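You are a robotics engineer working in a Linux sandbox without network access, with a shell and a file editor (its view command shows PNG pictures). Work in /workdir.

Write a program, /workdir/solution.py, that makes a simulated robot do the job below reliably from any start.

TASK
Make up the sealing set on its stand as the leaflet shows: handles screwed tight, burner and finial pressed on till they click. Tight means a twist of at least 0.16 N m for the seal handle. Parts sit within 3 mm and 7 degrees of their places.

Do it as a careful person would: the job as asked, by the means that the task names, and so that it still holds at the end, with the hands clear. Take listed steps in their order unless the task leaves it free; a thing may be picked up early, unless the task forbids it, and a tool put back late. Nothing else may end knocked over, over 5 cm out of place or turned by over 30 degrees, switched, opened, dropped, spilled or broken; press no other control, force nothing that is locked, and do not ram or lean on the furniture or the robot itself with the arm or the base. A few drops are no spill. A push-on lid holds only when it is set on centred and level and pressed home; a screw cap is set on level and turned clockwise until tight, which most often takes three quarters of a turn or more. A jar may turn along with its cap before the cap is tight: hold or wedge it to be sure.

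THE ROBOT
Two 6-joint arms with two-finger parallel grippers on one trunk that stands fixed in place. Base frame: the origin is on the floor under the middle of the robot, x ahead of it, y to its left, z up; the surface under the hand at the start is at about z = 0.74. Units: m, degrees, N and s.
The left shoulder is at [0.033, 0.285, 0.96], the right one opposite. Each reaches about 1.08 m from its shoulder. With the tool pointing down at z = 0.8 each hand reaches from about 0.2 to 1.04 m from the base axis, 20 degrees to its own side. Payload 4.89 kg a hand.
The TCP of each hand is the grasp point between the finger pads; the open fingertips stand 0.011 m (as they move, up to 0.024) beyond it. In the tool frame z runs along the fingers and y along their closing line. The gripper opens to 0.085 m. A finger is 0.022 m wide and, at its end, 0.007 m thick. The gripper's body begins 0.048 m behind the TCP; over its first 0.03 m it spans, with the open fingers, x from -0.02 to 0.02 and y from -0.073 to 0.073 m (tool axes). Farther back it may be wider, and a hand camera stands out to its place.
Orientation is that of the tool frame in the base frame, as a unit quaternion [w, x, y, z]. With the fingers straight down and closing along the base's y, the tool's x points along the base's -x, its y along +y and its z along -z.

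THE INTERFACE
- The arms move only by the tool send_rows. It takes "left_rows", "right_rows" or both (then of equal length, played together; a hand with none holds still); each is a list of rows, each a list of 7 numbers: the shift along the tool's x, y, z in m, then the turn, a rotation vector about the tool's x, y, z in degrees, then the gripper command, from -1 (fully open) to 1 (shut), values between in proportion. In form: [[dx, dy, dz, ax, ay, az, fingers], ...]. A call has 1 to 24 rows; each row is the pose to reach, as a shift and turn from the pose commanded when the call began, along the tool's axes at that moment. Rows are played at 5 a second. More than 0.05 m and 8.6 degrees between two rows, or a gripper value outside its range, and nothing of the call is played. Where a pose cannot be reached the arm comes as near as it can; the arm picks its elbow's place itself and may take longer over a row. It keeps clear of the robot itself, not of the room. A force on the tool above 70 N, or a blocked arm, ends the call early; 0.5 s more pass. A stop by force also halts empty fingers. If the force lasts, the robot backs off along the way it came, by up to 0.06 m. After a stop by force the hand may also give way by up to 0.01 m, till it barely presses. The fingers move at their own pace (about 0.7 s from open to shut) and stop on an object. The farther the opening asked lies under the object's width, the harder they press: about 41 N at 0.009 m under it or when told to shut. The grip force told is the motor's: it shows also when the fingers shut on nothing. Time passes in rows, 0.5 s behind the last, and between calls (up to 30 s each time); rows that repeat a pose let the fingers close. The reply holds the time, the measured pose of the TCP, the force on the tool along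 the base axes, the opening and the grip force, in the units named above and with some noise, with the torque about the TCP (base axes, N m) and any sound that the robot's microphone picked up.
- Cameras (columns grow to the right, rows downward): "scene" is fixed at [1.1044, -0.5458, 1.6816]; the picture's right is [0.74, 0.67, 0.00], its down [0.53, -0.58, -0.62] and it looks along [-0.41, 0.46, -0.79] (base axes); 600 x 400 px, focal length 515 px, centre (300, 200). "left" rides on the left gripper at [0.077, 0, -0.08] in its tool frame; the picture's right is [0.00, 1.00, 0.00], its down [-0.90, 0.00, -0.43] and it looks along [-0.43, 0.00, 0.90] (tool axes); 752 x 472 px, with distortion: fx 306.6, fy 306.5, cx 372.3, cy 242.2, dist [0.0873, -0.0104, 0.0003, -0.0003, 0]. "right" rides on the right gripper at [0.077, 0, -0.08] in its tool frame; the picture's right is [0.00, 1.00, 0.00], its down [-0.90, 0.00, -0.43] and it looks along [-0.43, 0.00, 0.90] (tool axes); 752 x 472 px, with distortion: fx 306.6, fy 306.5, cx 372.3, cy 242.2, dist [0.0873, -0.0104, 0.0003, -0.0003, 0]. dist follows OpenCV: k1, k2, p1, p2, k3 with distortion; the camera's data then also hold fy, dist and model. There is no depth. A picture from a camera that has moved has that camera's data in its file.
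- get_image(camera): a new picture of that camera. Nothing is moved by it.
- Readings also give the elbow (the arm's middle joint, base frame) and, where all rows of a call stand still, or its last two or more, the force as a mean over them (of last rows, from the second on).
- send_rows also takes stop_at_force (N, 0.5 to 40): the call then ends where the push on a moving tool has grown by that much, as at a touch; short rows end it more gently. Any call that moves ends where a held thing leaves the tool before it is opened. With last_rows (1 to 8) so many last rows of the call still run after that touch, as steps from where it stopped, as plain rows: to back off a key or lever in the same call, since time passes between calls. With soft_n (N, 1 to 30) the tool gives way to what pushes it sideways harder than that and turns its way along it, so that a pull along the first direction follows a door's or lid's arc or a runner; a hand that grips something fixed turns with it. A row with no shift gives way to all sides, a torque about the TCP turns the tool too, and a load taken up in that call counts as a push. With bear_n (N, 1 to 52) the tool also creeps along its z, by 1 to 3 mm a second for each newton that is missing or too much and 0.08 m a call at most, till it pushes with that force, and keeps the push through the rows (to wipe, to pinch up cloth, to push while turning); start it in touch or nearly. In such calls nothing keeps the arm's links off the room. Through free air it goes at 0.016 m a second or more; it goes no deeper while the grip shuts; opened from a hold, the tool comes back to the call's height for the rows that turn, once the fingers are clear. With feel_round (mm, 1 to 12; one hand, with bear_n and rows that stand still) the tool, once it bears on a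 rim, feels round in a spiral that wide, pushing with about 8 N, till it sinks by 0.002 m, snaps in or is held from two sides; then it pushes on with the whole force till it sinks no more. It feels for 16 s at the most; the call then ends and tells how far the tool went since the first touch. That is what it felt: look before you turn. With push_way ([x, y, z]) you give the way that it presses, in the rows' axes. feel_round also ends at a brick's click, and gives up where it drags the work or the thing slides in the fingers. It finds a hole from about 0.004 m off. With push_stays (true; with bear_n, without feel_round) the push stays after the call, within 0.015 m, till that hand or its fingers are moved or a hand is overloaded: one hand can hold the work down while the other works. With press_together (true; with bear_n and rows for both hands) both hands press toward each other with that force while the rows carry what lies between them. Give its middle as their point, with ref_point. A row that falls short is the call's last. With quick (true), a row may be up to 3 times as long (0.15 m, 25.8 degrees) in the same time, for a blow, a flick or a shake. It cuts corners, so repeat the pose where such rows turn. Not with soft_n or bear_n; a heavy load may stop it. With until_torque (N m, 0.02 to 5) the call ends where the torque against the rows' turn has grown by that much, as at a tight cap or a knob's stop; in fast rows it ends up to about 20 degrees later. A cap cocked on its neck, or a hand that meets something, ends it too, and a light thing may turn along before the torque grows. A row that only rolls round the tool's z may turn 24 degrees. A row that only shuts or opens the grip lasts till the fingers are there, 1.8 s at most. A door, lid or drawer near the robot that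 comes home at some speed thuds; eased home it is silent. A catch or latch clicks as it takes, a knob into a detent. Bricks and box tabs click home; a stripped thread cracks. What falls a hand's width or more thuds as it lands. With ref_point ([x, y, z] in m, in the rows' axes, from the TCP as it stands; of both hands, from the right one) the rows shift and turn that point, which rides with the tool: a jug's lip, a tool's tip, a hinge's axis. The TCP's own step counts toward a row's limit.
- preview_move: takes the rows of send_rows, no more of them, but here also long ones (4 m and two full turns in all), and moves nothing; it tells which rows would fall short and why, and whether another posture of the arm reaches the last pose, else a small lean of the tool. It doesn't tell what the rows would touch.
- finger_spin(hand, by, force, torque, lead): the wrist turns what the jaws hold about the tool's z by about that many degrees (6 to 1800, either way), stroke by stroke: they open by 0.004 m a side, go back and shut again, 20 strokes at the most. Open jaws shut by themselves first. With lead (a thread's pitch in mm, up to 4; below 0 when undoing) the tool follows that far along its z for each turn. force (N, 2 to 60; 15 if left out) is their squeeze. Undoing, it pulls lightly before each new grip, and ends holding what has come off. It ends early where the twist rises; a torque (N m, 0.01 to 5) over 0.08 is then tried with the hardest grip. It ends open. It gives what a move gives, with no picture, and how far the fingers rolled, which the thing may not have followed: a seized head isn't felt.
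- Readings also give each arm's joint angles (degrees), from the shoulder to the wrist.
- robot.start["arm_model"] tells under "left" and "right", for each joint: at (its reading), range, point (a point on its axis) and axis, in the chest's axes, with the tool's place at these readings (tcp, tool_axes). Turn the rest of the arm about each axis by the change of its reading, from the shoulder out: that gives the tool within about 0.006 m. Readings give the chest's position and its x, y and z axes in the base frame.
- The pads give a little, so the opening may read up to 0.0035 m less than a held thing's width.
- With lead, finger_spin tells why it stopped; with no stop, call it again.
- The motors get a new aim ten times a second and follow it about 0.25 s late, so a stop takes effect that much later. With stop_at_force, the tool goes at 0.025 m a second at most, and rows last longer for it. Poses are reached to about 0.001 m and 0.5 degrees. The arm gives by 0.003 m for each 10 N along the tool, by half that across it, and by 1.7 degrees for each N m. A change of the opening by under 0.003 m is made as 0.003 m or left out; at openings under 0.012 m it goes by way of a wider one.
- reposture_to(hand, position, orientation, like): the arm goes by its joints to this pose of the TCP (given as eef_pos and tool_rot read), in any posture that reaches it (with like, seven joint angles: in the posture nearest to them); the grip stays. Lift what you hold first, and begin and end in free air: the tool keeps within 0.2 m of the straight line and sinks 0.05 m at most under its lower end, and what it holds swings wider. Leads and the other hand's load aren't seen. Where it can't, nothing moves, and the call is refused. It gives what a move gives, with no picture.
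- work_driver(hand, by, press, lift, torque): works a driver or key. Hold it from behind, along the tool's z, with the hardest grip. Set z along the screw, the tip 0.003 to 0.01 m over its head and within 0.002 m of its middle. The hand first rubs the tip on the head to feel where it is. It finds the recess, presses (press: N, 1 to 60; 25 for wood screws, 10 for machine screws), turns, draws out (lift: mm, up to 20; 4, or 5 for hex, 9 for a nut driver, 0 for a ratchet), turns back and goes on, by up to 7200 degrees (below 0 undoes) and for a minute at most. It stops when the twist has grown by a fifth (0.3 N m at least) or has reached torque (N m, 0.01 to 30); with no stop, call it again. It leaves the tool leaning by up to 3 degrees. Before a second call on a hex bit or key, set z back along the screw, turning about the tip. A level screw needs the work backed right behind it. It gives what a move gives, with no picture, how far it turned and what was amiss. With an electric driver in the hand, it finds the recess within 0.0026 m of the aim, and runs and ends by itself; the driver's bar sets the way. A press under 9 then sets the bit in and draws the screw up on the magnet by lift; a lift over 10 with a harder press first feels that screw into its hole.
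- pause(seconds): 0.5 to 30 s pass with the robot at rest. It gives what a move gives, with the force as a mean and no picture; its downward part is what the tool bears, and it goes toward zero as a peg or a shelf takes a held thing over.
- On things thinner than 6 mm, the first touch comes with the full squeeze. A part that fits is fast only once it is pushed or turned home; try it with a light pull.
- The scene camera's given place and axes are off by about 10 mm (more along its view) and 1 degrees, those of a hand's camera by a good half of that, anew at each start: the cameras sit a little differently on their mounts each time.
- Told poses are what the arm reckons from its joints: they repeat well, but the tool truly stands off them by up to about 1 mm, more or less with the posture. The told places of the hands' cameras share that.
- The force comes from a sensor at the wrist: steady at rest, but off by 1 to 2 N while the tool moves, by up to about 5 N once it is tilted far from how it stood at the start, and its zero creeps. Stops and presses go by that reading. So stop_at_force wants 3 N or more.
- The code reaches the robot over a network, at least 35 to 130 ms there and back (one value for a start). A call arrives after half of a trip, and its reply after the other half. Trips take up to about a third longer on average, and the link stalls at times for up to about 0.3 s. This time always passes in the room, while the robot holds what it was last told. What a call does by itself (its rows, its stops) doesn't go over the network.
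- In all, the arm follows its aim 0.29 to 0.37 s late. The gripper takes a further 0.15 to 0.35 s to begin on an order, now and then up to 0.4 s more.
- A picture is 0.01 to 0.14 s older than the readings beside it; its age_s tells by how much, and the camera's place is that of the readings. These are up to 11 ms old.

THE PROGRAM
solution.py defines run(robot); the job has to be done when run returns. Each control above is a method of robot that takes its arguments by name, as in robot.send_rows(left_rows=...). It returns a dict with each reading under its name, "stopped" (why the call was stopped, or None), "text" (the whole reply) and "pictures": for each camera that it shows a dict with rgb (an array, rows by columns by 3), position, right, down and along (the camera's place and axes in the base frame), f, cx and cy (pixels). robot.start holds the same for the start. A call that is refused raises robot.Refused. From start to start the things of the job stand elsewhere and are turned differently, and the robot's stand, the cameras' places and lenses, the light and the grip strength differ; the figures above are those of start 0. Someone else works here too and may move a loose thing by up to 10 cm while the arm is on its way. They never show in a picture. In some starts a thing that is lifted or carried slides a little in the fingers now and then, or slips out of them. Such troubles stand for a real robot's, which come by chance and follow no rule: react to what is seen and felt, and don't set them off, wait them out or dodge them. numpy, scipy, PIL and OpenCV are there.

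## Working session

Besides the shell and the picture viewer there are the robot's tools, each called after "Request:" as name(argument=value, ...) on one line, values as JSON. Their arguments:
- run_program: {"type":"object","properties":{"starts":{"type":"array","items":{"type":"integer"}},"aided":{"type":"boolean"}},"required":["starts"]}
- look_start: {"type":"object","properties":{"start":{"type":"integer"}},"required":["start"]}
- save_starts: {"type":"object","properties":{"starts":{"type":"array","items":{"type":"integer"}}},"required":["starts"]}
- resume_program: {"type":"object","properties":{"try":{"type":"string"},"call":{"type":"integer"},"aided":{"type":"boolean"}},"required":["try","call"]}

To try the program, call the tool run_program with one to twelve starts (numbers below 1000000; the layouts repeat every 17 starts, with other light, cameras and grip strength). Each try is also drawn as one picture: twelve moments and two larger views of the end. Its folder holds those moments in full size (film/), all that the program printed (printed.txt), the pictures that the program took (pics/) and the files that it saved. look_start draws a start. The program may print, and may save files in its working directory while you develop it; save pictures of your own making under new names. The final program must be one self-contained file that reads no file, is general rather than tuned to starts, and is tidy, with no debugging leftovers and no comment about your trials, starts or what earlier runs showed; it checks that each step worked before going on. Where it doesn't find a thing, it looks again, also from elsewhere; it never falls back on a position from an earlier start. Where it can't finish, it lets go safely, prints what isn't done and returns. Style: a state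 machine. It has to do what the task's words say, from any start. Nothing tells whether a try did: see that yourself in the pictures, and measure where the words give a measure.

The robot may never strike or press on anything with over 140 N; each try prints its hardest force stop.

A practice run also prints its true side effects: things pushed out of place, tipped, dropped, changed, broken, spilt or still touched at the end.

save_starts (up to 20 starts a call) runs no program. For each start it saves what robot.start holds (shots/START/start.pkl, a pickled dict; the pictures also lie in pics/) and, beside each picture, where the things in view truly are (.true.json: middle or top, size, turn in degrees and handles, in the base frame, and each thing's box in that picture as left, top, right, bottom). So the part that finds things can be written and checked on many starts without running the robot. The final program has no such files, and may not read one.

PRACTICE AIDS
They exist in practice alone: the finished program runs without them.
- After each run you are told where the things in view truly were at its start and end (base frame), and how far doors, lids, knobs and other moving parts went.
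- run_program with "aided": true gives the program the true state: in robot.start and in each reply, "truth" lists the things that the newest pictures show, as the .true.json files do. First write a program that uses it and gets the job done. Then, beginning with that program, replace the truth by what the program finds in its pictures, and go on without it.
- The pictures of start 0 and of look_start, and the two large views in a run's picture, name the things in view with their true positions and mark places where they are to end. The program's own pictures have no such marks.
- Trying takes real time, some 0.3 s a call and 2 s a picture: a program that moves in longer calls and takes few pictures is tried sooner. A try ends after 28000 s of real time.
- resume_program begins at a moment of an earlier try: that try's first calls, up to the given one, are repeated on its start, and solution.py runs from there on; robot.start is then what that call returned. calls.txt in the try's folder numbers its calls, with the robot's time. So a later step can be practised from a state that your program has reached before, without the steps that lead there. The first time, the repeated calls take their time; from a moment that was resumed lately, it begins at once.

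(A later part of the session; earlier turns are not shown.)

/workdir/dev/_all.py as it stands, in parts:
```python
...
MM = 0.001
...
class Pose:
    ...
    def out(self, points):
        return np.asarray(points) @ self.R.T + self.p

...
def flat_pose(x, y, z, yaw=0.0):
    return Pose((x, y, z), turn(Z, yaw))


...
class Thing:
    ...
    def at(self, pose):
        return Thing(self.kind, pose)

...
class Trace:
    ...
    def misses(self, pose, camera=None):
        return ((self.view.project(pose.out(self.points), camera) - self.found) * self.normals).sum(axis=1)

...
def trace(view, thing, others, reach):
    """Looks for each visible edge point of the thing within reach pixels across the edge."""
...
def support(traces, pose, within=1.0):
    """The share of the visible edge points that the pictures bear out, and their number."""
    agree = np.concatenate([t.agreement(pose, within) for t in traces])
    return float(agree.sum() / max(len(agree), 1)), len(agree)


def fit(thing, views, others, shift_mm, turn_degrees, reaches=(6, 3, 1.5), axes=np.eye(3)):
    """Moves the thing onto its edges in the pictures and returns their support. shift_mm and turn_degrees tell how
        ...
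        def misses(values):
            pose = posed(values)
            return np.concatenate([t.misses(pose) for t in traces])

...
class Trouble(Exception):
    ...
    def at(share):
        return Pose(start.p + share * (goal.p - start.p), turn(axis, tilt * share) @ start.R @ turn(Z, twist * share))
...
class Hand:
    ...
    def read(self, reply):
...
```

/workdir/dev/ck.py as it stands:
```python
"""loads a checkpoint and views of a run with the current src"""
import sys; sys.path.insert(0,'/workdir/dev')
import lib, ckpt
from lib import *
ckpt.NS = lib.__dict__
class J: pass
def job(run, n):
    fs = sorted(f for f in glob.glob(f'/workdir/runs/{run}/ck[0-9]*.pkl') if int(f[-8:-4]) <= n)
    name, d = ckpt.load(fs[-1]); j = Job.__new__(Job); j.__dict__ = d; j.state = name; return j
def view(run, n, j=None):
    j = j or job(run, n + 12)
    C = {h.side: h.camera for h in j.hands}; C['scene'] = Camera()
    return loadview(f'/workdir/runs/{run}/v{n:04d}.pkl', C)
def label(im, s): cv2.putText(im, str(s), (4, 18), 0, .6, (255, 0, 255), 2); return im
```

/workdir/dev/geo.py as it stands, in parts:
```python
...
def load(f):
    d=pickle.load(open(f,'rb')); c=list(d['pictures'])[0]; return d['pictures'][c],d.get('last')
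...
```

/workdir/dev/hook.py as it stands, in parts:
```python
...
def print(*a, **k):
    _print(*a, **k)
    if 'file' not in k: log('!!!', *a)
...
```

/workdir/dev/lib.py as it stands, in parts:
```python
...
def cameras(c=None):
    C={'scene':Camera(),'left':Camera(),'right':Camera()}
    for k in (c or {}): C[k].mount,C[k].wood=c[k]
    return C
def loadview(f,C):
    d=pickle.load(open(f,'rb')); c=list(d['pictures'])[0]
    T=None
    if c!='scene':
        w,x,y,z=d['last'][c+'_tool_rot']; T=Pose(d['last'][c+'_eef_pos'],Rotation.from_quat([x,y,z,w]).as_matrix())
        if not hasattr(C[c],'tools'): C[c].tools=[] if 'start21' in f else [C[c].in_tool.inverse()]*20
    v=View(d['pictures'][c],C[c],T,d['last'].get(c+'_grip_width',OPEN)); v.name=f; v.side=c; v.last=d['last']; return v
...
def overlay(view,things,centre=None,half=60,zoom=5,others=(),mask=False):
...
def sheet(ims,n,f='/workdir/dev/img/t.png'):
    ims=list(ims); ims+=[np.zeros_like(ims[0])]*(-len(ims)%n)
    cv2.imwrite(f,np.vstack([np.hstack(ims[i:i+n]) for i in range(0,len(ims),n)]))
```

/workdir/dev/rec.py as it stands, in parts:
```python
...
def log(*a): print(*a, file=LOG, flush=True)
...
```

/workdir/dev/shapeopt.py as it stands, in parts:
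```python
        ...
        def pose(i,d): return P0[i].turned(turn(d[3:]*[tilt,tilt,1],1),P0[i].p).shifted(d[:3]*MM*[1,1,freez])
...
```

View /workdir/dev/img/t.png

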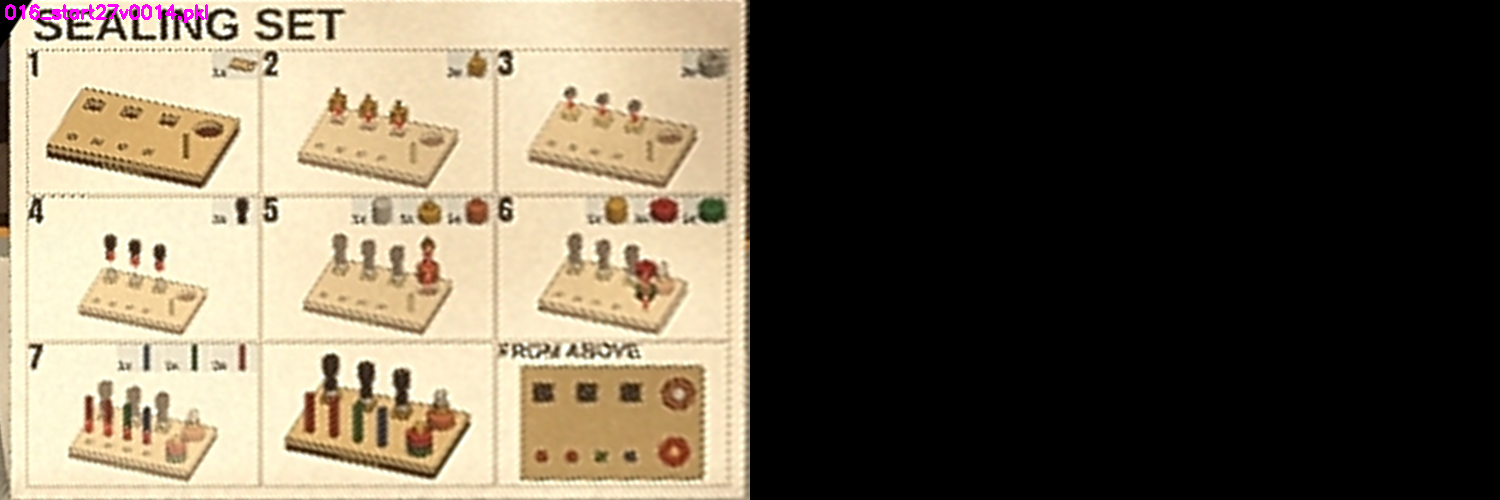

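Request:
run_program(starts=[44,28,33,20,26,22,24,116])

```text
start 44: the program ran to its end; ended at 997 s after 485 calls; force stops 0; side effects: none; picture: runs/018_start44/film.png
truly, at the start (base frame, m): sealing stand middle [0.695, -0.08, 0.777], turned 83.0 degrees; seal die middle [0.721, -0.41, 0.769], turned 89.0 degrees; seal ferrule middle [0.655, -0.402, 0.751], turned 83.0 degrees; seal die middle [0.728, -0.351, 0.769], turned 78.0 degrees; seal ferrule middle [0.689, -0.316, 0.751], turned -21.0 degrees; seal die middle [0.735, -0.291, 0.769], turned 86.0 degrees; seal ferrule middle [0.791, -0.237, 0.746], turned 87.0 degrees; spirit lamp middle [0.685, 0.126, 0.769], turned 172.0 degrees; lamp snuffer middle [0.714, 0.258, 0.758], turned 82.0 degrees; ribbon spool middle [0.784, 0.195, 0.753], turned 82.0 degrees; ribbon spool middle [0.796, 0.255, 0.753], turned 91.0 degrees; wax baton middle [0.644, 0.269, 0.79], turned 82.0 degrees; wax baton middle [0.632, 0.186, 0.79], turned 82.0 degrees; wax baton middle [0.626, 0.144, 0.79], turned 82.0 degrees; wax baton middle [0.638, 0.227, 0.79], turned 82.0 degrees; seal handle middle [0.588, -0.394, 0.779], turned 83.0 degrees
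truly, at the end (base frame, m): sealing stand middle [0.695, -0.08, 0.777], turned 83.0 degrees; seal die middle [0.653, -0.049, 0.778], turned 80.0 degrees; seal ferrule middle [0.645, -0.111, 0.786], turned 120.0 degrees; seal die middle [0.646, -0.11, 0.778], turned 80.0 degrees; seal ferrule middle [0.638, -0.172, 0.786], turned -16.0 degrees; seal die middle [0.638, -0.172, 0.778], turned 80.0 degrees; seal ferrule middle [0.653, -0.048, 0.786], turned 18.0 degrees; spirit lamp middle [0.664, 0.019, 0.778], turned 180.0 degrees; lamp snuffer middle [0.663, 0.019, 0.821], turned 60.0 degrees; ribbon spool middle [0.747, 0.002, 0.776], turned 31.0 degrees; ribbon spool middle [0.747, 0.002, 0.793], turned -5.0 degrees; wax baton middle [0.732, -0.185, 0.799], turned -7.0 degrees; wax baton middle [0.738, -0.143, 0.799], turned -97.0 degrees; wax baton middle [0.743, -0.101, 0.799], turned -7.0 degrees; wax baton middle [0.747, -0.06, 0.799], turned -7.0 degrees; seal handle middle [0.653, -0.049, 0.826], turned -87.0 degrees
burner, APPROACH: a blue baton nearby is not where it was
The sealing set is made up.
time 996.7 calls 485

start 28: the program ran to its end; ended at 1026 s after 467 calls; force stops 0; side effects: none; picture: runs/018_start28/film.png
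truly, at the start (base frame, m): sealing stand middle [0.741, -0.044, 0.777], turned 24.0 degrees; seal die middle [0.753, -0.356, 0.769], turned 96.0 degrees; seal ferrule middle [0.687, -0.356, 0.751], turned 90.0 degrees; seal die middle [0.753, -0.296, 0.769], turned 85.0 degrees; seal ferrule middle [0.687, -0.296, 0.751], turned 90.0 degrees; seal die middle [0.753, -0.236, 0.769], turned 93.0 degrees; seal ferrule middle [0.687, -0.236, 0.751], turned 90.0 degrees; spirit lamp middle [0.666, 0.181, 0.769], turned 90.0 degrees; lamp snuffer middle [0.666, 0.301, 0.758], turned 90.0 degrees; ribbon spool middle [0.744, 0.248, 0.753], turned 90.0 degrees; ribbon spool middle [0.747, 0.364, 0.748], turned 24.0 degrees; wax baton middle [0.595, 0.302, 0.79], turned 90.0 degrees; wax baton middle [0.595, 0.218, 0.79], turned 90.0 degrees; wax baton middle [0.595, 0.176, 0.79], turned 90.0 degrees; wax baton middle [0.595, 0.26, 0.79], turned 90.0 degrees; seal handle middle [0.619, -0.356, 0.779], turned 90.0 degrees
truly, at the end (base frame, m): sealing stand middle [0.741, -0.044, 0.777], turned 24.0 degrees; seal die middle [0.747, 0.008, 0.778], turned 112.0 degrees; seal ferrule middle [0.69, -0.018, 0.786], turned 112.0 degrees; seal die middle [0.69, -0.018, 0.778], turned 112.0 degrees; seal ferrule middle [0.746, 0.007, 0.786], turned 136.0 degrees; seal die middle [0.633, -0.043, 0.778], turned 112.0 degrees; seal ferrule middle [0.633, -0.044, 0.786], turned 112.0 degrees; spirit lamp middle [0.81, 0.033, 0.778], turned 129.0 degrees; lamp snuffer middle [0.811, 0.033, 0.821], turned 69.0 degrees; ribbon spool middle [0.839, -0.047, 0.776], turned 69.0 degrees; ribbon spool middle [0.839, -0.047, 0.793], turned 93.0 degrees; wax baton middle [0.709,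 -0.113, 0.799], turned 24.0 degrees; wax baton middle [0.67, -0.131, 0.799], turned 24.0 degrees; wax baton middle [0.747, -0.097, 0.799], turned 114.0 degrees; wax baton middle [0.786, -0.08, 0.799], turned 114.0 degrees; seal handle middle [0.633, -0.043, 0.826], turned -88.0 degrees
lamp, APPROACH: a green baton nearby is not where it was
The sealing set is made up.
time 1025.7 calls 467

start 33: the program ran to its end; ended at 41 s after 57 calls; force stops 0; side effects: none; picture: runs/018_start33/film.png
truly, at the start (base frame, m): sealing stand middle [0.709, 0.091, 0.777], turned -170.0 degrees; seal die middle [0.828, -0.224, 0.769], turned 108.0 degrees; seal ferrule middle [0.764, -0.237, 0.751], turned 102.0 degrees; seal die middle [0.694, -0.043, 0.764], turned -129.0 degrees; seal ferrule middle [0.84, -0.04, 0.746], turned -11.0 degrees; seal die middle [0.788, -0.027, 0.764], turned 128.0 degrees; seal ferrule middle [0.729, -0.101, 0.751], turned -171.0 degrees; spirit lamp middle [0.65, 0.212, 0.764], turned -81.0 degrees; lamp snuffer middle [0.609, 0.402, 0.758], turned 102.0 degrees; ribbon spool middle [0.696, 0.366, 0.753], turned 102.0 degrees; ribbon spool middle [0.649, 0.512, 0.748], turned 146.0 degrees; wax baton middle [0.539, 0.388, 0.79], turned 102.0 degrees; wax baton middle [0.556, 0.306, 0.79], turned 102.0 degrees; wax baton middle [0.565, 0.265, 0.79], turned 102.0 degrees; wax baton middle [0.548, 0.347, 0.79], turned 102.0 degrees; seal handle middle [0.697, -0.251, 0.779], turned 102.0 degrees
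truly, at the end (base frame, m): sealing stand middle [0.709, 0.091, 0.777], turned -170.0 degrees; seal die middle [0.828, -0.224, 0.769], turned 108.0 degrees; seal ferrule middle [0.764, -0.237, 0.751], turned 102.0 degrees; seal die middle [0.694, -0.043, 0.764], turned -129.0 degrees; seal ferrule middle [0.84, -0.04, 0.746], turned -11.0 degrees; seal die middle [0.788, -0.027, 0.764], turned 128.0 degrees; seal ferrule middle [0.729, -0.101, 0.751], turned -171.0 degrees; spirit lamp middle [0.65, 0.212, 0.764], turned -81.0 degrees; lamp snuffer middle [0.609, 0.402, 0.758], turned 102.0 degrees; ribbon spool middle [0.696, 0.366, 0.753], turned 102.0 degrees; ribbon spool middle [0.649, 0.512, 0.748], turned 146.0 degrees; wax baton middle [0.539, 0.388, 0.79], turned 102.0 degrees; wax baton middle [0.556, 0.306, 0.79], turned 102.0 degrees; wax baton middle [0.565, 0.265, 0.79], turned 102.0 degrees; wax baton middle [0.548, 0.347, 0.79], turned 102.0 degrees; seal handle middle [0.697, -0.251, 0.779], turned 102.0 degrees
survey, SURVEY: the right camera cannot be calibrated on the stand
survey, SURVEY: the right arm was stopped on its way
survey, SURVEY: the right arm was stopped on its way
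survey, SURVEY: the right arm was stopped on its way
survey, SURVEY: the right arm was stopped on its way
survey, SURVEY: the right arm was stopped on its way
survey, SURVEY: the right arm was stopped on its way
survey, SURVEY: the right arm was stopped on its way
survey, SURVEY: the right arm was stopped on its way
Not done: die 1, die 2, die 3, ferrule 1, ferrule 2, ferrule 3, handle 1, handle 2, handle 3, lamp, burner, snuffer, green spool, red spool, finial, baton 1 (red), baton 2 (red), baton 3 (green), baton 4 (blue)
time 40.9 calls 57

start 20: the program ran to its end; ended at 69 s after 75 calls; force stops 0; side effects: none; picture: runs/018_start20/film.png
truly, at the start (base frame, m): sealing stand middle [0.75, -0.046, 0.777], turned 75.0 degrees; seal die middle [0.722, -0.369, 0.769], turned 82.0 degrees; seal ferrule middle [0.658, -0.353, 0.751], turned 76.0 degrees; seal die middle [0.736, -0.311, 0.769], turned 71.0 degrees; seal ferrule middle [0.672, -0.27, 0.751], turned -7.0 degrees; seal die middle [0.759, -0.267, 0.769], turned 36.0 degrees; seal ferrule middle [0.704, -0.223, 0.751], turned 144.0 degrees; spirit lamp middle [0.763, 0.158, 0.769], turned 77.0 degrees; lamp snuffer middle [0.79, 0.275, 0.758], turned 77.0 degrees; ribbon spool middle [0.845, 0.262, 0.753], turned -21.0 degrees; ribbon spool middle [0.839, 0.138, 0.753], turned 77.0 degrees; wax baton middle [0.721, 0.291, 0.79], turned 77.0 degrees; wax baton middle [0.702, 0.21, 0.79], turned 77.0 degrees; wax baton middle [0.693, 0.169, 0.79], turned 77.0 degrees; wax baton middle [0.711, 0.25, 0.79], turned 77.0 degrees; seal handle middle [0.592, -0.337, 0.779], turned 76.0 degrees
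truly, at the end (base frame, m): sealing stand middle [0.75, -0.046, 0.777], turned 75.0 degrees; seal die middle [0.722, -0.369, 0.769], turned 82.0 degrees; seal ferrule middle [0.658, -0.353, 0.751], turned 76.0 degrees; seal die middle [0.736, -0.311, 0.769], turned 71.0 degrees; seal ferrule middle [0.672, -0.27, 0.751], turned -7.0 degrees; seal die middle [0.759, -0.267, 0.769], turned 36.0 degrees; seal ferrule middle [0.704, -0.223, 0.751], turned 144.0 degrees; spirit lamp middle [0.763, 0.158, 0.769], turned 77.0 degrees; lamp snuffer middle [0.79, 0.275, 0.758], turned 77.0 degrees; ribbon spool middle [0.845, 0.262, 0.753], turned -21.0 degrees; ribbon spool middle [0.839, 0.138, 0.753], turned 77.0 degrees; wax baton middle [0.721, 0.291, 0.79], turned 77.0 degrees; wax baton middle [0.702, 0.21, 0.79], turned 77.0 degrees; wax baton middle [0.693, 0.169, 0.79], turned 77.0 degrees; wax baton middle [0.711, 0.25, 0.79], turned 77.0 degrees; seal handle middle [0.592, -0.337, 0.779], turned 76.0 degrees
survey, SURVEY: the left camera cannot be calibrated on the stand
survey, SURVEY: the left arm was stopped on its way
survey, SURVEY: the left arm was stopped on its way
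survey, SURVEY: the left arm was stopped on its way
survey, SURVEY: the left arm was stopped on its way
survey, SURVEY: the left arm was stopped on its way
survey, SURVEY: the left arm was stopped on its way
survey, SURVEY: the left arm was stopped on its way
survey, SURVEY: the left arm was stopped on its way
Not done: die 1, die 2, die 3, ferrule 1, ferrule 2, ferrule 3, handle 1, handle 2, handle 3, lamp, burner, snuffer, green spool, red spool, finial, baton 1 (red), baton 2 (red), baton 3 (green), baton 4 (blue)
time 69.3 calls 75

start 26: the program ran to its end; ended at 980 s after 452 calls; force stops 0; side effects: none; picture: runs/018_start26/film.png
truly, at the start (base frame, m): sealing stand middle [0.793, 0.134, 0.777], turned -2.0 degrees; seal die middle [0.875, -0.141, 0.769], turned 107.0 degrees; seal ferrule middle [0.81, -0.153, 0.751], turned 101.0 degrees; seal die middle [0.864, -0.082, 0.769], turned 96.0 degrees; seal ferrule middle [0.799, -0.094, 0.751], turned 101.0 degrees; seal die middle [0.853, -0.023, 0.769], turned 104.0 degrees; seal ferrule middle [0.788, -0.035, 0.751], turned 101.0 degrees; spirit lamp middle [0.699, 0.367, 0.769], turned 18.0 degrees; lamp snuffer middle [0.669, 0.489, 0.758], turned 101.0 degrees; ribbon spool middle [0.755, 0.451, 0.753], turned 101.0 degrees; ribbon spool middle [0.768, 0.383, 0.753], turned 101.0 degrees; wax baton middle [0.599, 0.477, 0.79], turned 101.0 degrees; wax baton middle [0.614, 0.394, 0.79], turned 101.0 degrees; wax baton middle [0.622, 0.353, 0.79], turned 101.0 degrees; wax baton middle [0.606, 0.435, 0.79], turned 101.0 degrees; seal handle middle [0.743, -0.166, 0.779], turned 101.0 degrees
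truly, at the end (base frame, m): sealing stand middle [0.792, 0.134, 0.777], turned -2.0 degrees; seal die middle [0.82, 0.178, 0.778], turned 176.0 degrees; seal ferrule middle [0.758, 0.179, 0.786], turned 126.0 degrees; seal die middle [0.758, 0.18, 0.778], turned 87.0 degrees; seal ferrule middle [0.82, 0.178, 0.786], turned -55.0 degrees; seal die middle [0.696, 0.182, 0.778], turned 86.0 degrees; seal ferrule middle [0.695, 0.182, 0.786], turned 66.0 degrees; spirit lamp middle [0.888, 0.174, 0.778], turned 16.0 degrees; lamp snuffer middle [0.888, 0.174, 0.821], turned 39.0 degrees; ribbon spool middle [0.879, 0.089, 0.776], turned 69.0 degrees; ribbon spool middle [0.879, 0.089, 0.793], turned 69.0 degrees; wax baton middle [0.69, 0.087, 0.799], turned -2.0 degrees; wax baton middle [0.732, 0.086, 0.799], turned -1.0 degrees; wax baton middle [0.775, 0.084, 0.799], turned 88.0 degrees; wax baton middle [0.817, 0.083, 0.799], turned 89.0 degrees; seal handle middle [0.758, 0.18, 0.826], turned -82.0 degrees
ferrule 2, GRASP: the fingers shut to 0 mm, not on the part
snuffer, APPROACH: a red baton nearby is not where it was
The sealing set is made up.
time 980.3 calls 452

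start 22: the program ran to its end; ended at 64 s after 75 calls; force stops 0; side effects: none; picture: runs/018_start22/film.png
truly, at the start (base frame, m): sealing stand middle [0.807, -0.044, 0.777], turned -163.0 degrees; seal die middle [0.898, -0.337, 0.769], turned 107.0 degrees; seal ferrule middle [0.833, -0.35, 0.751], turned 101.0 degrees; seal die middle [0.886, -0.278, 0.769], turned 96.0 degrees; seal ferrule middle [0.821, -0.291, 0.751], turned 101.0 degrees; seal die middle [0.886, -0.211, 0.769], turned 105.0 degrees; seal ferrule middle [0.785, -0.225, 0.751], turned -158.0 degrees; spirit lamp middle [0.709, 0.173, 0.769], turned 101.0 degrees; lamp snuffer middle [0.686, 0.291, 0.758], turned 101.0 degrees; ribbon spool middle [0.811, 0.418, 0.748], turned -10.0 degrees; ribbon spool middle [0.786, 0.186, 0.753], turned 101.0 degrees; wax baton middle [0.616, 0.279, 0.79], turned 101.0 degrees; wax baton middle [0.632, 0.196, 0.79], turned 101.0 degrees; wax baton middle [0.64, 0.155, 0.79], turned 101.0 degrees; wax baton middle [0.624, 0.237, 0.79], turned 101.0 degrees; seal handle middle [0.766, -0.363, 0.779], turned 101.0 degrees
truly, at the end (base frame, m): sealing stand middle [0.807, -0.044, 0.777], turned -163.0 degrees; seal die middle [0.898, -0.337, 0.769], turned 107.0 degrees; seal ferrule middle [0.833, -0.35, 0.751], turned 101.0 degrees; seal die middle [0.886, -0.278, 0.769], turned 96.0 degrees; seal ferrule middle [0.821, -0.291, 0.751], turned 101.0 degrees; seal die middle [0.886, -0.211, 0.769], turned 105.0 degrees; seal ferrule middle [0.785, -0.225, 0.751], turned -158.0 degrees; spirit lamp middle [0.709, 0.173, 0.769], turned 101.0 degrees; lamp snuffer middle [0.686, 0.291, 0.758], turned 101.0 degrees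; ribbon spool middle [0.811, 0.418, 0.748], turned -10.0 degrees; ribbon spool middle [0.786, 0.186, 0.753], turned 101.0 degrees; wax baton middle [0.616, 0.279, 0.79], turned 101.0 degrees; wax baton middle [0.632, 0.196, 0.79], turned 101.0 degrees; wax baton middle [0.64, 0.155, 0.79], turned 101.0 degrees; wax baton middle [0.624, 0.237, 0.79], turned 101.0 degrees; seal handle middle [0.766, -0.363, 0.779], turned 101.0 degrees
survey, SURVEY: the left camera cannot be calibrated on the stand
survey, SURVEY: the left arm was stopped on its way
survey, SURVEY: the left arm was stopped on its way
survey, SURVEY: the left arm was stopped on its way
survey, SURVEY: the left arm was stopped on its way
survey, SURVEY: the left arm was stopped on its way
survey, SURVEY: the left arm was stopped on its way
survey, SURVEY: the left arm was stopped on its way
survey, SURVEY: the left arm was stopped on its way
Not done: die 1, die 2, die 3, ferrule 1, ferrule 2, ferrule 3, handle 1, handle 2, handle 3, lamp, burner, snuffer, green spool, red spool, finial, baton 1 (red), baton 2 (red), baton 3 (green), baton 4 (blue)
time 64.3 calls 75

start 24: the program ran to its end; ended at 44 s after 57 calls; force stops 0; side effects: none; picture: runs/018_start24/film.png
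truly, at the start (base frame, m): sealing stand middle [0.735, 0.039, 0.777], turned 90.0 degrees; seal die middle [0.82, -0.279, 0.769], turned 97.0 degrees; seal ferrule middle [0.754, -0.281, 0.751], turned 91.0 degrees; seal die middle [0.818, -0.219, 0.769], turned 86.0 degrees; seal ferrule middle [0.745, -0.194, 0.751], turned -91.0 degrees; seal die middle [0.817, -0.159, 0.769], turned 94.0 degrees; seal ferrule middle [0.767, -0.146, 0.751], turned -170.0 degrees; spirit lamp middle [0.719, 0.255, 0.769], turned 91.0 degrees; lamp snuffer middle [0.716, 0.375, 0.758], turned 91.0 degrees; ribbon spool middle [0.795, 0.324, 0.753], turned 91.0 degrees; ribbon spool middle [0.797, 0.255, 0.753], turned 91.0 degrees; wax baton middle [0.645, 0.375, 0.79], turned 91.0 degrees; wax baton middle [0.647, 0.291, 0.79], turned 91.0 degrees; wax baton middle [0.648, 0.249, 0.79], turned 91.0 degrees; wax baton middle [0.646, 0.333, 0.79], turned 91.0 degrees; seal handle middle [0.686, -0.283, 0.779], turned 91.0 degrees
truly, at the end (base frame, m): sealing stand middle [0.735, 0.039, 0.777], turned 90.0 degrees; seal die middle [0.82, -0.279, 0.769], turned 97.0 degrees; seal ferrule middle [0.754, -0.281, 0.751], turned 91.0 degrees; seal die middle [0.818, -0.219, 0.769], turned 86.0 degrees; seal ferrule middle [0.745, -0.194, 0.751], turned -91.0 degrees; seal die middle [0.817, -0.159, 0.769], turned 94.0 degrees; seal ferrule middle [0.767, -0.146, 0.751], turned -170.0 degrees; spirit lamp middle [0.719, 0.255, 0.769], turned 91.0 degrees; lamp snuffer middle [0.716, 0.375, 0.758], turned 91.0 degrees; ribbon spool middle [0.795, 0.324, 0.753], turned 91.0 degrees; ribbon spool middle [0.797, 0.255, 0.753], turned 91.0 degrees; wax baton middle [0.645, 0.375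, 0.79], turned 91.0 degrees; wax baton middle [0.647, 0.291, 0.79], turned 91.0 degrees; wax baton middle [0.648, 0.249, 0.79], turned 91.0 degrees; wax baton middle [0.646, 0.333, 0.79], turned 91.0 degrees; seal handle middle [0.686, -0.283, 0.779], turned 91.0 degrees
survey, SURVEY: the right camera cannot be calibrated on the stand
survey, SURVEY: the right arm was stopped on its way
survey, SURVEY: the right arm was stopped on its way
survey, SURVEY: the right arm was stopped on its way
survey, SURVEY: the right arm was stopped on its way
survey, SURVEY: the right arm was stopped on its way
survey, SURVEY: the right arm was stopped on its way
survey, SURVEY: the right arm was stopped on its way
survey, SURVEY: the right arm was stopped on its way
Not done: die 1, die 2, die 3, ferrule 1, ferrule 2, ferrule 3, handle 1, handle 2, handle 3, lamp, burner, snuffer, green spool, red spool, finial, baton 1 (red), baton 2 (red), baton 3 (green), baton 4 (blue)
time 44.3 calls 57

start 116: the program ran to its end; ended at 831 s after 437 calls; force stops 0; side effects: none; picture: runs/018_start116/film.png
truly, at the start (base frame, m): sealing stand middle [0.746, -0.068, 0.777], turned 90.0 degrees; seal die middle [0.813, -0.393, 0.769], turned 96.0 degrees; seal ferrule middle [0.747, -0.393, 0.751], turned 90.0 degrees; seal die middle [0.813, -0.333, 0.769], turned 85.0 degrees; seal ferrule middle [0.747, -0.333, 0.751], turned 90.0 degrees; seal die middle [0.751, -0.28, 0.769], turned -171.0 degrees; seal ferrule middle [0.634, -0.222, 0.746], turned -7.0 degrees; spirit lamp middle [0.723, 0.144, 0.769], turned 90.0 degrees; lamp snuffer middle [0.723, 0.264, 0.758], turned 90.0 degrees; ribbon spool middle [0.801, 0.211, 0.753], turned 90.0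 degrees; ribbon spool middle [0.88, 0.27, 0.748], turned -39.0 degrees; wax baton middle [0.652, 0.265, 0.79], turned 90.0 degrees; wax baton middle [0.652, 0.181, 0.79], turned 90.0 degrees; wax baton middle [0.652, 0.139, 0.79], turned 90.0 degrees; wax baton middle [0.652, 0.223, 0.79], turned 90.0 degrees; seal handle middle [0.68, -0.393, 0.779], turned 90.0 degrees
truly, at the end (base frame, m): sealing stand middle [0.746, -0.068, 0.777], turned 90.0 degrees; seal die middle [0.701, -0.042, 0.778], turned 88.0 degrees; seal ferrule middle [0.702, -0.104, 0.786], turned 124.0 degrees; seal die middle [0.702, -0.166, 0.778], turned 88.0 degrees; seal ferrule middle [0.702, -0.167, 0.786], turned 103.0 degrees; seal die middle [0.701, -0.104, 0.778], turned 178.0 degrees; seal ferrule middle [0.701, -0.042, 0.786], turned 81.0 degrees; spirit lamp middle [0.703, 0.027, 0.778], turned 107.0 degrees; lamp snuffer middle [0.703, 0.026, 0.821], turned 85.0 degrees; ribbon spool middle [0.788, 0.02, 0.776], turned 76.0 degrees; ribbon spool middle [0.788, 0.02, 0.793], turned -53.0 degrees; wax baton middle [0.797, -0.126, 0.799], turned 90.0 degrees; wax baton middle [0.796, -0.168, 0.799], turned 0.0 degrees; wax baton middle [0.796, -0.083, 0.799], turned -179.0 degrees; wax baton middle [0.796, -0.042, 0.799], turned -179.0 degrees; seal handle middle [0.701, -0.042, 0.826], turned -87.0 degrees
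snuffer, GRASP: the fingers shut to 0 mm, not on the part
The sealing set is made up.
time 830.9 calls 437
```

```bash
cd /workdir; head -48 runs/018_start33/log.txt | sed -E 's/ F=.*w=/ w=/' | cut -c1-330; grep -h calibrate runs/018_start2[024]/log.txt | cut -c1-170
```

```text
== SURVEY [] after call 0
#1 picture scene
#2 picture left
#3 picture right
#4 t=1.4 send_r l 3 q p=[ 563.7  324.4 1100.2] w=85.3/0.0
#5 t=3.1 send_r r 5 q p=[ 627.3 -174.9 1099.9] w=85.3/0.0
#6 t=5.6 send_r l 8 q p=[ 360.   600.4 1129.6] w=85.3/0.0
#7 t=7.2 send_r r 5 q p=[ 716.9 -195.8 1042.9] w=85.3/0.2
#8 picture right
   find_tray 0.0s: seal tray False [ 746.09 -187.13  740.  ] tilt 0.0 az 0 yaw 11.5
   find_leaflet 0.2s: [ 641.2  -237.16  740.  ] tilt 60.0 az 11 yaw 101.5
#9 t=10.2 send_r r 10 q p=[748.3  89.3 936.6] w=85.3/0.1
#10 picture right
#11 t=12.7 send_r r 9 q p=[756.9  89.4 937.2] w=85.3/0.0
#12 picture right
#13 t=15.2 send_r r 9 q p=[754.5  81.1 936.7] w=85.3/0.1
#14 picture right
#15 t=17.9 send_r r 10 q p=[671.8  65.6 919.3] w=85.3/0.1
#16 picture right
   calibrate 0.1s: False [0. 0. 0. 0. 0. 0.] [752.5   86.31 740.  ] tilt 0.0 az 0 yaw -168.0 wood [220. 188. 138.]
#17 t=20.1 send_r r 7 q p=[760.2  81.  985. ] w=85.3/0.0
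#18 picture right
#19 t=22.7 send_r r 9 q p=[745.3  80.8 984.5] w=85.3/0.1
#20 picture right
#21 t=25.2 send_r r 9 q p=[749.9  95.1 984.6] w=85.3/0.0
#22 picture right
#23 t=27.9 send_r r 10 q p=[651.9  52.9 968.8] w=85.3/0.0
#24 picture right
   calibrate 0.3s: False [ 1.64  2.1  13.77 -0.05  0.38  0.06] [709.48  91.43 740.  ] tilt 0.0 az 0 yaw -169.7 wood [192.59 159.   114.74]
!!! survey, SURVEY: the right camera cannot be calibrated on the stand
== RECOVER [] after call 24
== SURVEY [] after call 24
#25 picture scene
#26 picture right
#27 picture left
#28 t=29.9 send_r r 5 q p=[ 650.7   52.1 1043.7] w=85.3/0.1 right hand out of reach, approached as far as the arm can: row 2 (row 2: joint 3 at its end (1 is at the shoulder); short by 0.011 m and 0.0 degrees)
!!! survey, SURVEY: the right arm was stopped on its way
== RECOVER [] after call 28
== SURVEY [] after call 28
#29 picture scene
#30 picture right
#31 picture left
#32 t=30.9 send_r r 4 q p=[ 649.6   50.8 1048.5] w=85.3/0.1 right hand out of reach, approached as far as the arm can: row 1 (row 1: joint 3 at its end (1 is at the shoulder); short by 0.017 m and 0.0 degrees)
!!! survey, SURVEY: the right arm was stopped on its way
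== RECOVER [] after call 32
== SURVEY [] after call 32
#33 picture scene
#34 picture right
   calibrate 0.2s: True [-1.39 -2.75  7.16 -0.03  0.76  0.73] [750.57 -45.78 740.55] tilt 0.0 az 0 yaw 74.6 wood [208.37 173.38 131.02]
   calibrate 0.2s: False [-4.69  3.98 -3.62  0.14 -0.07 -0.16] [750.09 -46.12 740.27] tilt 0.0 az 0 yaw 74.5 wood [229.91 191.65 145.81]
   calibrate 0.3s: False [-4.31  4.05 -4.17  0.1  -0.15 -0.16] [750.12 -46.2  741.01] tilt 0.0 az 0 yaw 74.4 wood [231.93 193.74 147.68]
!!! survey, SURVEY: the left camera cannot be calibrated on the stand
   calibrate 0.2s: True [-4.7   3.42 -3.43 -0.49  0.13 -0.16] [806.   -42.74 740.4 ] tilt 0.0 az 0 yaw -162.8 wood [247.27 215.32 159.29]
   calibrate 0.2s: False [  4.6   -3.22 -11.04   0.15   0.02   0.2 ] [805.76 -43.54 740.01] tilt 0.0 az 0 yaw -163.0 wood [236.26 198.71 143.63]
   calibrate 0.3s: False [  4.86  -3.52 -11.     0.08  -0.03   0.23] [805.74 -43.52 740.15] tilt 0.0 az 0 yaw -163.0 wood [239.87 201.4  145.36]
!!! survey, SURVEY: the left camera cannot be calibrated on the stand
   calibrate 0.2s: False [ 3.96  4.82 -1.29  0.42 -0.54  0.25] [735.02  38.5  739.95] tilt 0.0 az 0 yaw 89.9 wood [213.56 181.09 129.56]
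   calibrate 0.3s: False [ 3.99  4.53 -1.3   0.35 -0.56  0.22] [735.06  38.5  739.99] tilt 0.0 az 0 yaw 89.9 wood [217.24 184.2  131.06]
!!! survey, SURVEY: the right camera cannot be calibrated on the stand
```

```bash
cd /workdir/dev && cat > t_cal2.py <<'EOF'
"""calibration support per camera"""
from ck import *
import re
for f in sorted(glob.glob(f'/workdir/runs/{sys.argv[1]}/log.txt')):
    run=f.split('/')[-2]; L=open(f).read(); o=[]
    for m in list(re.finditer(r'   calibrate [^:]*: (\w+) \[([^]]*)\] \[([^]]*)\].*yaw (\S+)',L))[:3]:
        pics=re.findall(r'#(\d+) picture (left|right)',L[:m.start()])[-4:]; C=cameras(); C[pics[0][1]].mount=np.array(m[2].split(),float)
        V=[loadview(f'/workdir/runs/{run}/v{int(n):04d}.pkl',C) for n,_ in pics]
        st=Thing('stand',flat_pose(*np.array(m[3].split(),float)*MM,float(m[4])))
        ages=[list(pickle.load(open(v.name,'rb'))['pictures'].values())[0].get('age_s') for v in V]
        sp=[support([trace(v,st,[],1.5)],st.pose,.6)[0] for v in V]; own=[]
        for v in V:
            s=st.at(st.pose); fit(s,[v],[],(5,5,5),(1,1,2),(4,2,1.5)); own.append(support([trace(v,s,[],1.5)],s.pose,.6)[0])
        print(run,pics[0][1][0],m[1][0],np.array(sp),'own',np.array(own),ages)
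EOF
python t_cal2.py '01[68]_*'
```

```text
016_start21 r T [0.77 0.79 0.66 0.78] own [0.77 0.79 0.68 0.79] [0.035, 0.043, 0.04, 0.047]
016_start21 l T [0.72 0.69 0.68 0.64] own [0.73 0.68 0.73 0.7 ] [0.04, 0.048, 0.046, 0.021]
016_start23 r T [0.99 0.99 0.92 1.  ] own [0.99 0.99 0.92 1.  ] [0.041, 0.046, 0.019, 0.024]
016_start23 l T [0.87 0.76 0.82 0.8 ] own [0.83 0.75 0.85 0.78] [0.022, 0.028, 0.043, 0.017]
016_start27 r T [0.91 0.93 0.96 0.93] own [0.92 0.93 0.98 0.94] [0.024, 0.033, 0.043, 0.042]
016_start27 l T [0.98 0.94 0.99 0.95] own [0.98 0.95 1.   0.95] [0.043, 0.053, 0.029, 0.039]
016_start32 r T [0.89 0.98 0.98 0.92] own [0.94 0.99 0.99 0.93] [0.014, 0.027, 0.031, 0.019]
016_start32 l T [0.86 0.86 0.93 0.93] own [0.86 0.88 0.93 0.95] [0.038, 0.015, 0.039, 0.018]
018_start116 r T [0.94 0.96 0.96 0.98] own [0.94 0.99 0.98 0.99] [0.033, 0.029, 0.025, 0.032]
018_start116 l T [0.98 0.94 1.   0.95] own [0.97 0.95 1.   0.95] [0.018, 0.024, 0.02, 0.015]
018_start20 r T [0.96 0.99 0.88 0.95] own [0.96 1.   0.88 0.94] [0.045, 0.039, 0.014, 0.041]
018_start20 l F [0.63 0.58 0.61 0.49] own [0.63 0.64 0.59 0.64] [0.045, 0.02, 0.028, 0.027]
018_start20 l F [0.51 0.52 0.61 0.45] own [0.55 0.64 0.6  0.62] [0.039, 0.027, 0.035, 0.025]
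018_start22 r T [1.   0.98 0.9  0.99] own [1.   0.99 0.93 0.99] [0.028, 0.042, 0.046, 0.027]
018_start22 l F [0.56 0.56 0.48 0.63] own [0.6  0.65 0.62 0.67] [0.02, 0.024, 0.028, 0.021]
018_start22 l F [0.41 0.63 0.6  0.47] own [0.51 0.65 0.56 0.68] [0.025, 0.019, 0.023, 0.038]
018_start24 r F [0.55 0.52 0.6  0.59] own [0.61 0.59 0.67 0.62] [0.022, 0.026, 0.026, 0.018]
018_start24 r F [0.49 0.5  0.59 0.4 ] own [0.56 0.57 0.58 0.58] [0.033, 0.036, 0.016, 0.019]
018_start26 r T [0.94 0.95 0.94 0.75] own [0.94 0.94 0.94 0.84] [0.042, 0.026, 0.031, 0.025]
018_start26 l T [0.89 0.92 0.95 0.92] own [0.96 0.98 0.93 0.93] [0.032, 0.027, 0.045, 0.03]
018_start28 r T [0.9  0.96 0.97 0.88] own [0.86 0.99 0.96 0.88] [0.034, 0.037, 0.027, 0.019]
018_start28 l T [0.92 0.91 0.88 0.86] own [0.97 0.89 0.85 0.87] [0.026, 0.019, 0.022, 0.051]
018_start33 r F [0.   0.02 0.02 0.02] own [0.08 0.08 0.05 0.08] [0.048, 0.034, 0.052, 0.038]
018_start33 r F [0.58 0.38 0.64 0.41] own [0.6  0.52 0.7  0.61] [0.026, 0.045, 0.054, 0.029]
018_start44 r T [0.81 0.82 0.85 0.91] own [0.82 0.81 0.89 0.89] [0.035, 0.022, 0.045, 0.035]
018_start44 l T [0.93 0.89 0.95 0.91] own [0.94 0.88 0.97 0.92] [0.027, 0.037, 0.037, 0.035]
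```

```bash
cd /workdir/dev && cat > t2.py <<'EOF'
from ck import *
import re
ims=[]
for f in sorted(glob.glob(f'/workdir/runs/01[4568]_*/log.txt')):
    run=f.split('/')[-2]; L=open(f).read(); o=[]
    for m in list(re.finditer(r'   calibrate [^:]*: (\w+) \[([^]]*)\] \[([^]]*)\].*yaw (\S+)',L))[:2]:
        pics=re.findall(r'#(\d+) picture (left|right)',L[:m.start()])[-4:]; C=cameras(); C[pics[0][1]].mount=np.array(m[2].split(),float)
        V=[loadview(f'/workdir/runs/{run}/v{int(n):04d}.pkl',C) for n,_ in pics]
        st=Thing('stand',flat_pose(*np.array(m[3].split(),float)*MM,float(m[4])))
        T=[trace(v,st,[],1.5) for v in V]; r=np.concatenate([t.misses(st.pose)[t.weights>.5] for t in T]); P=np.vstack([t.points[t.weights>.5] for t in T]); outer=(abs(P[:,0])>.129)|(abs(P[:,1])>.084)
        o.append('%s %s sup %.2f holes %.2f+-%.2f outer %.2f+-%.2f'%(pics[0][1][0],m[1][0],support(T,st.pose,.6)[0],np.median(r[~outer]),r[~outer].std(),np.median(r[outer]),r[outer].std()))
        if run in('018_start22','018_start20'): ims.append(overlay(V[1],[st],st.pose.out(np.array([-.01,-.005,.028])),78,6))
    print(run,*o)
sheet(ims[:2],2)
EOF
python t2.py
```

```text
014_start0 r T sup 0.66 holes 0.60+-0.34 outer 0.17+-0.21 l T sup 0.98 holes 0.06+-0.29 outer 0.05+-0.20
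014_start1 r T sup 0.99 holes 0.08+-0.21 outer 0.02+-0.18 l T sup 0.84 holes 0.38+-0.31 outer 0.10+-0.22
014_start12 r T sup 0.71 holes 0.55+-0.33 outer 0.09+-0.20 l T sup 0.92 holes 0.25+-0.28 outer 0.07+-0.19
014_start14 r T sup 0.89 holes 0.29+-0.34 outer 0.07+-0.22 l T sup 0.96 holes 0.20+-0.32 outer 0.05+-0.21
015_start13 r T sup 0.72 holes 0.54+-0.32 outer 0.11+-0.17 l T sup 0.81 holes 0.44+-0.31 outer 0.13+-0.17
015_start15 r T sup 0.98 holes 0.24+-0.21 outer 0.03+-0.19 l T sup 0.91 holes 0.26+-0.25 outer 0.09+-0.21
015_start2 r T sup 0.68 holes 0.58+-0.35 outer 0.08+-0.17 l T sup 0.94 holes 0.27+-0.26 outer 0.06+-0.21
015_start3 r T sup 0.84 holes 0.40+-0.31 outer 0.12+-0.17 l T sup 0.97 holes 0.09+-0.30 outer 0.02+-0.16
015_start5 r T sup 0.97 holes 0.20+-0.25 outer 0.03+-0.17 l T sup 0.71 holes 0.52+-0.31 outer 0.22+-0.31
015_start7 r T sup 0.85 holes 0.38+-0.29 outer 0.10+-0.25 l T sup 0.89 holes 0.31+-0.36 outer 0.06+-0.24
015_start8 r T sup 0.93 holes 0.22+-0.29 outer 0.04+-0.18 l T sup 0.78 holes 0.47+-0.30 outer 0.11+-0.24
015_start9 r T sup 0.98 holes 0.05+-0.26 outer 0.01+-0.24 l T sup 0.69 holes 0.56+-0.30 outer 0.16+-0.28
016_start21 r T sup 0.75 holes 0.49+-0.32 outer 0.13+-0.26 l T sup 0.69 holes 0.56+-0.33 outer 0.20+-0.22
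016_start23 r T sup 0.98 holes 0.13+-0.22 outer 0.04+-0.15 l T sup 0.81 holes 0.41+-0.29 outer 0.11+-0.17
016_start27 r T sup 0.93 holes 0.26+-0.28 outer 0.02+-0.24 l T sup 0.96 holes 0.18+-0.22 outer 0.09+-0.21
016_start32 r T sup 0.95 holes 0.25+-0.29 outer 0.08+-0.26 l T sup 0.89 holes 0.31+-0.28 outer 0.08+-0.25
018_start116 r T sup 0.96 holes 0.27+-0.25 outer 0.04+-0.18 l T sup 0.97 holes 0.08+-0.31 outer 0.06+-0.21
018_start20 r T sup 0.95 holes 0.15+-0.29 outer 0.07+-0.19 l F sup 0.58 holes 0.69+-0.36 outer 0.18+-0.22
018_start22 r T sup 0.97 holes 0.07+-0.28 outer 0.01+-0.23 l F sup 0.54 holes 0.73+-0.48 outer 0.22+-0.33
018_start24 r F sup 0.56 holes 0.74+-0.39 outer 0.13+-0.23 r F sup 0.50 holes 0.81+-0.31 outer 0.26+-0.19
018_start26 r T sup 0.92 holes 0.16+-0.25 outer 0.05+-0.27 l T sup 0.92 holes 0.26+-0.27 outer 0.14+-0.28
018_start28 r T sup 0.93 holes 0.30+-0.26 outer 0.07+-0.24 l T sup 0.89 holes 0.35+-0.29 outer 0.06+-0.25
018_start33 r F sup 0.01 holes -0.38+-1.19 outer -1.38+-0.80 r F sup 0.51 holes 0.85+-0.37 outer 0.18+-0.27
018_start44 r T sup 0.85 holes 0.40+-0.35 outer 0.08+-0.16 l T sup 0.92 holes 0.30+-0.28 outer 0.05+-0.20
```

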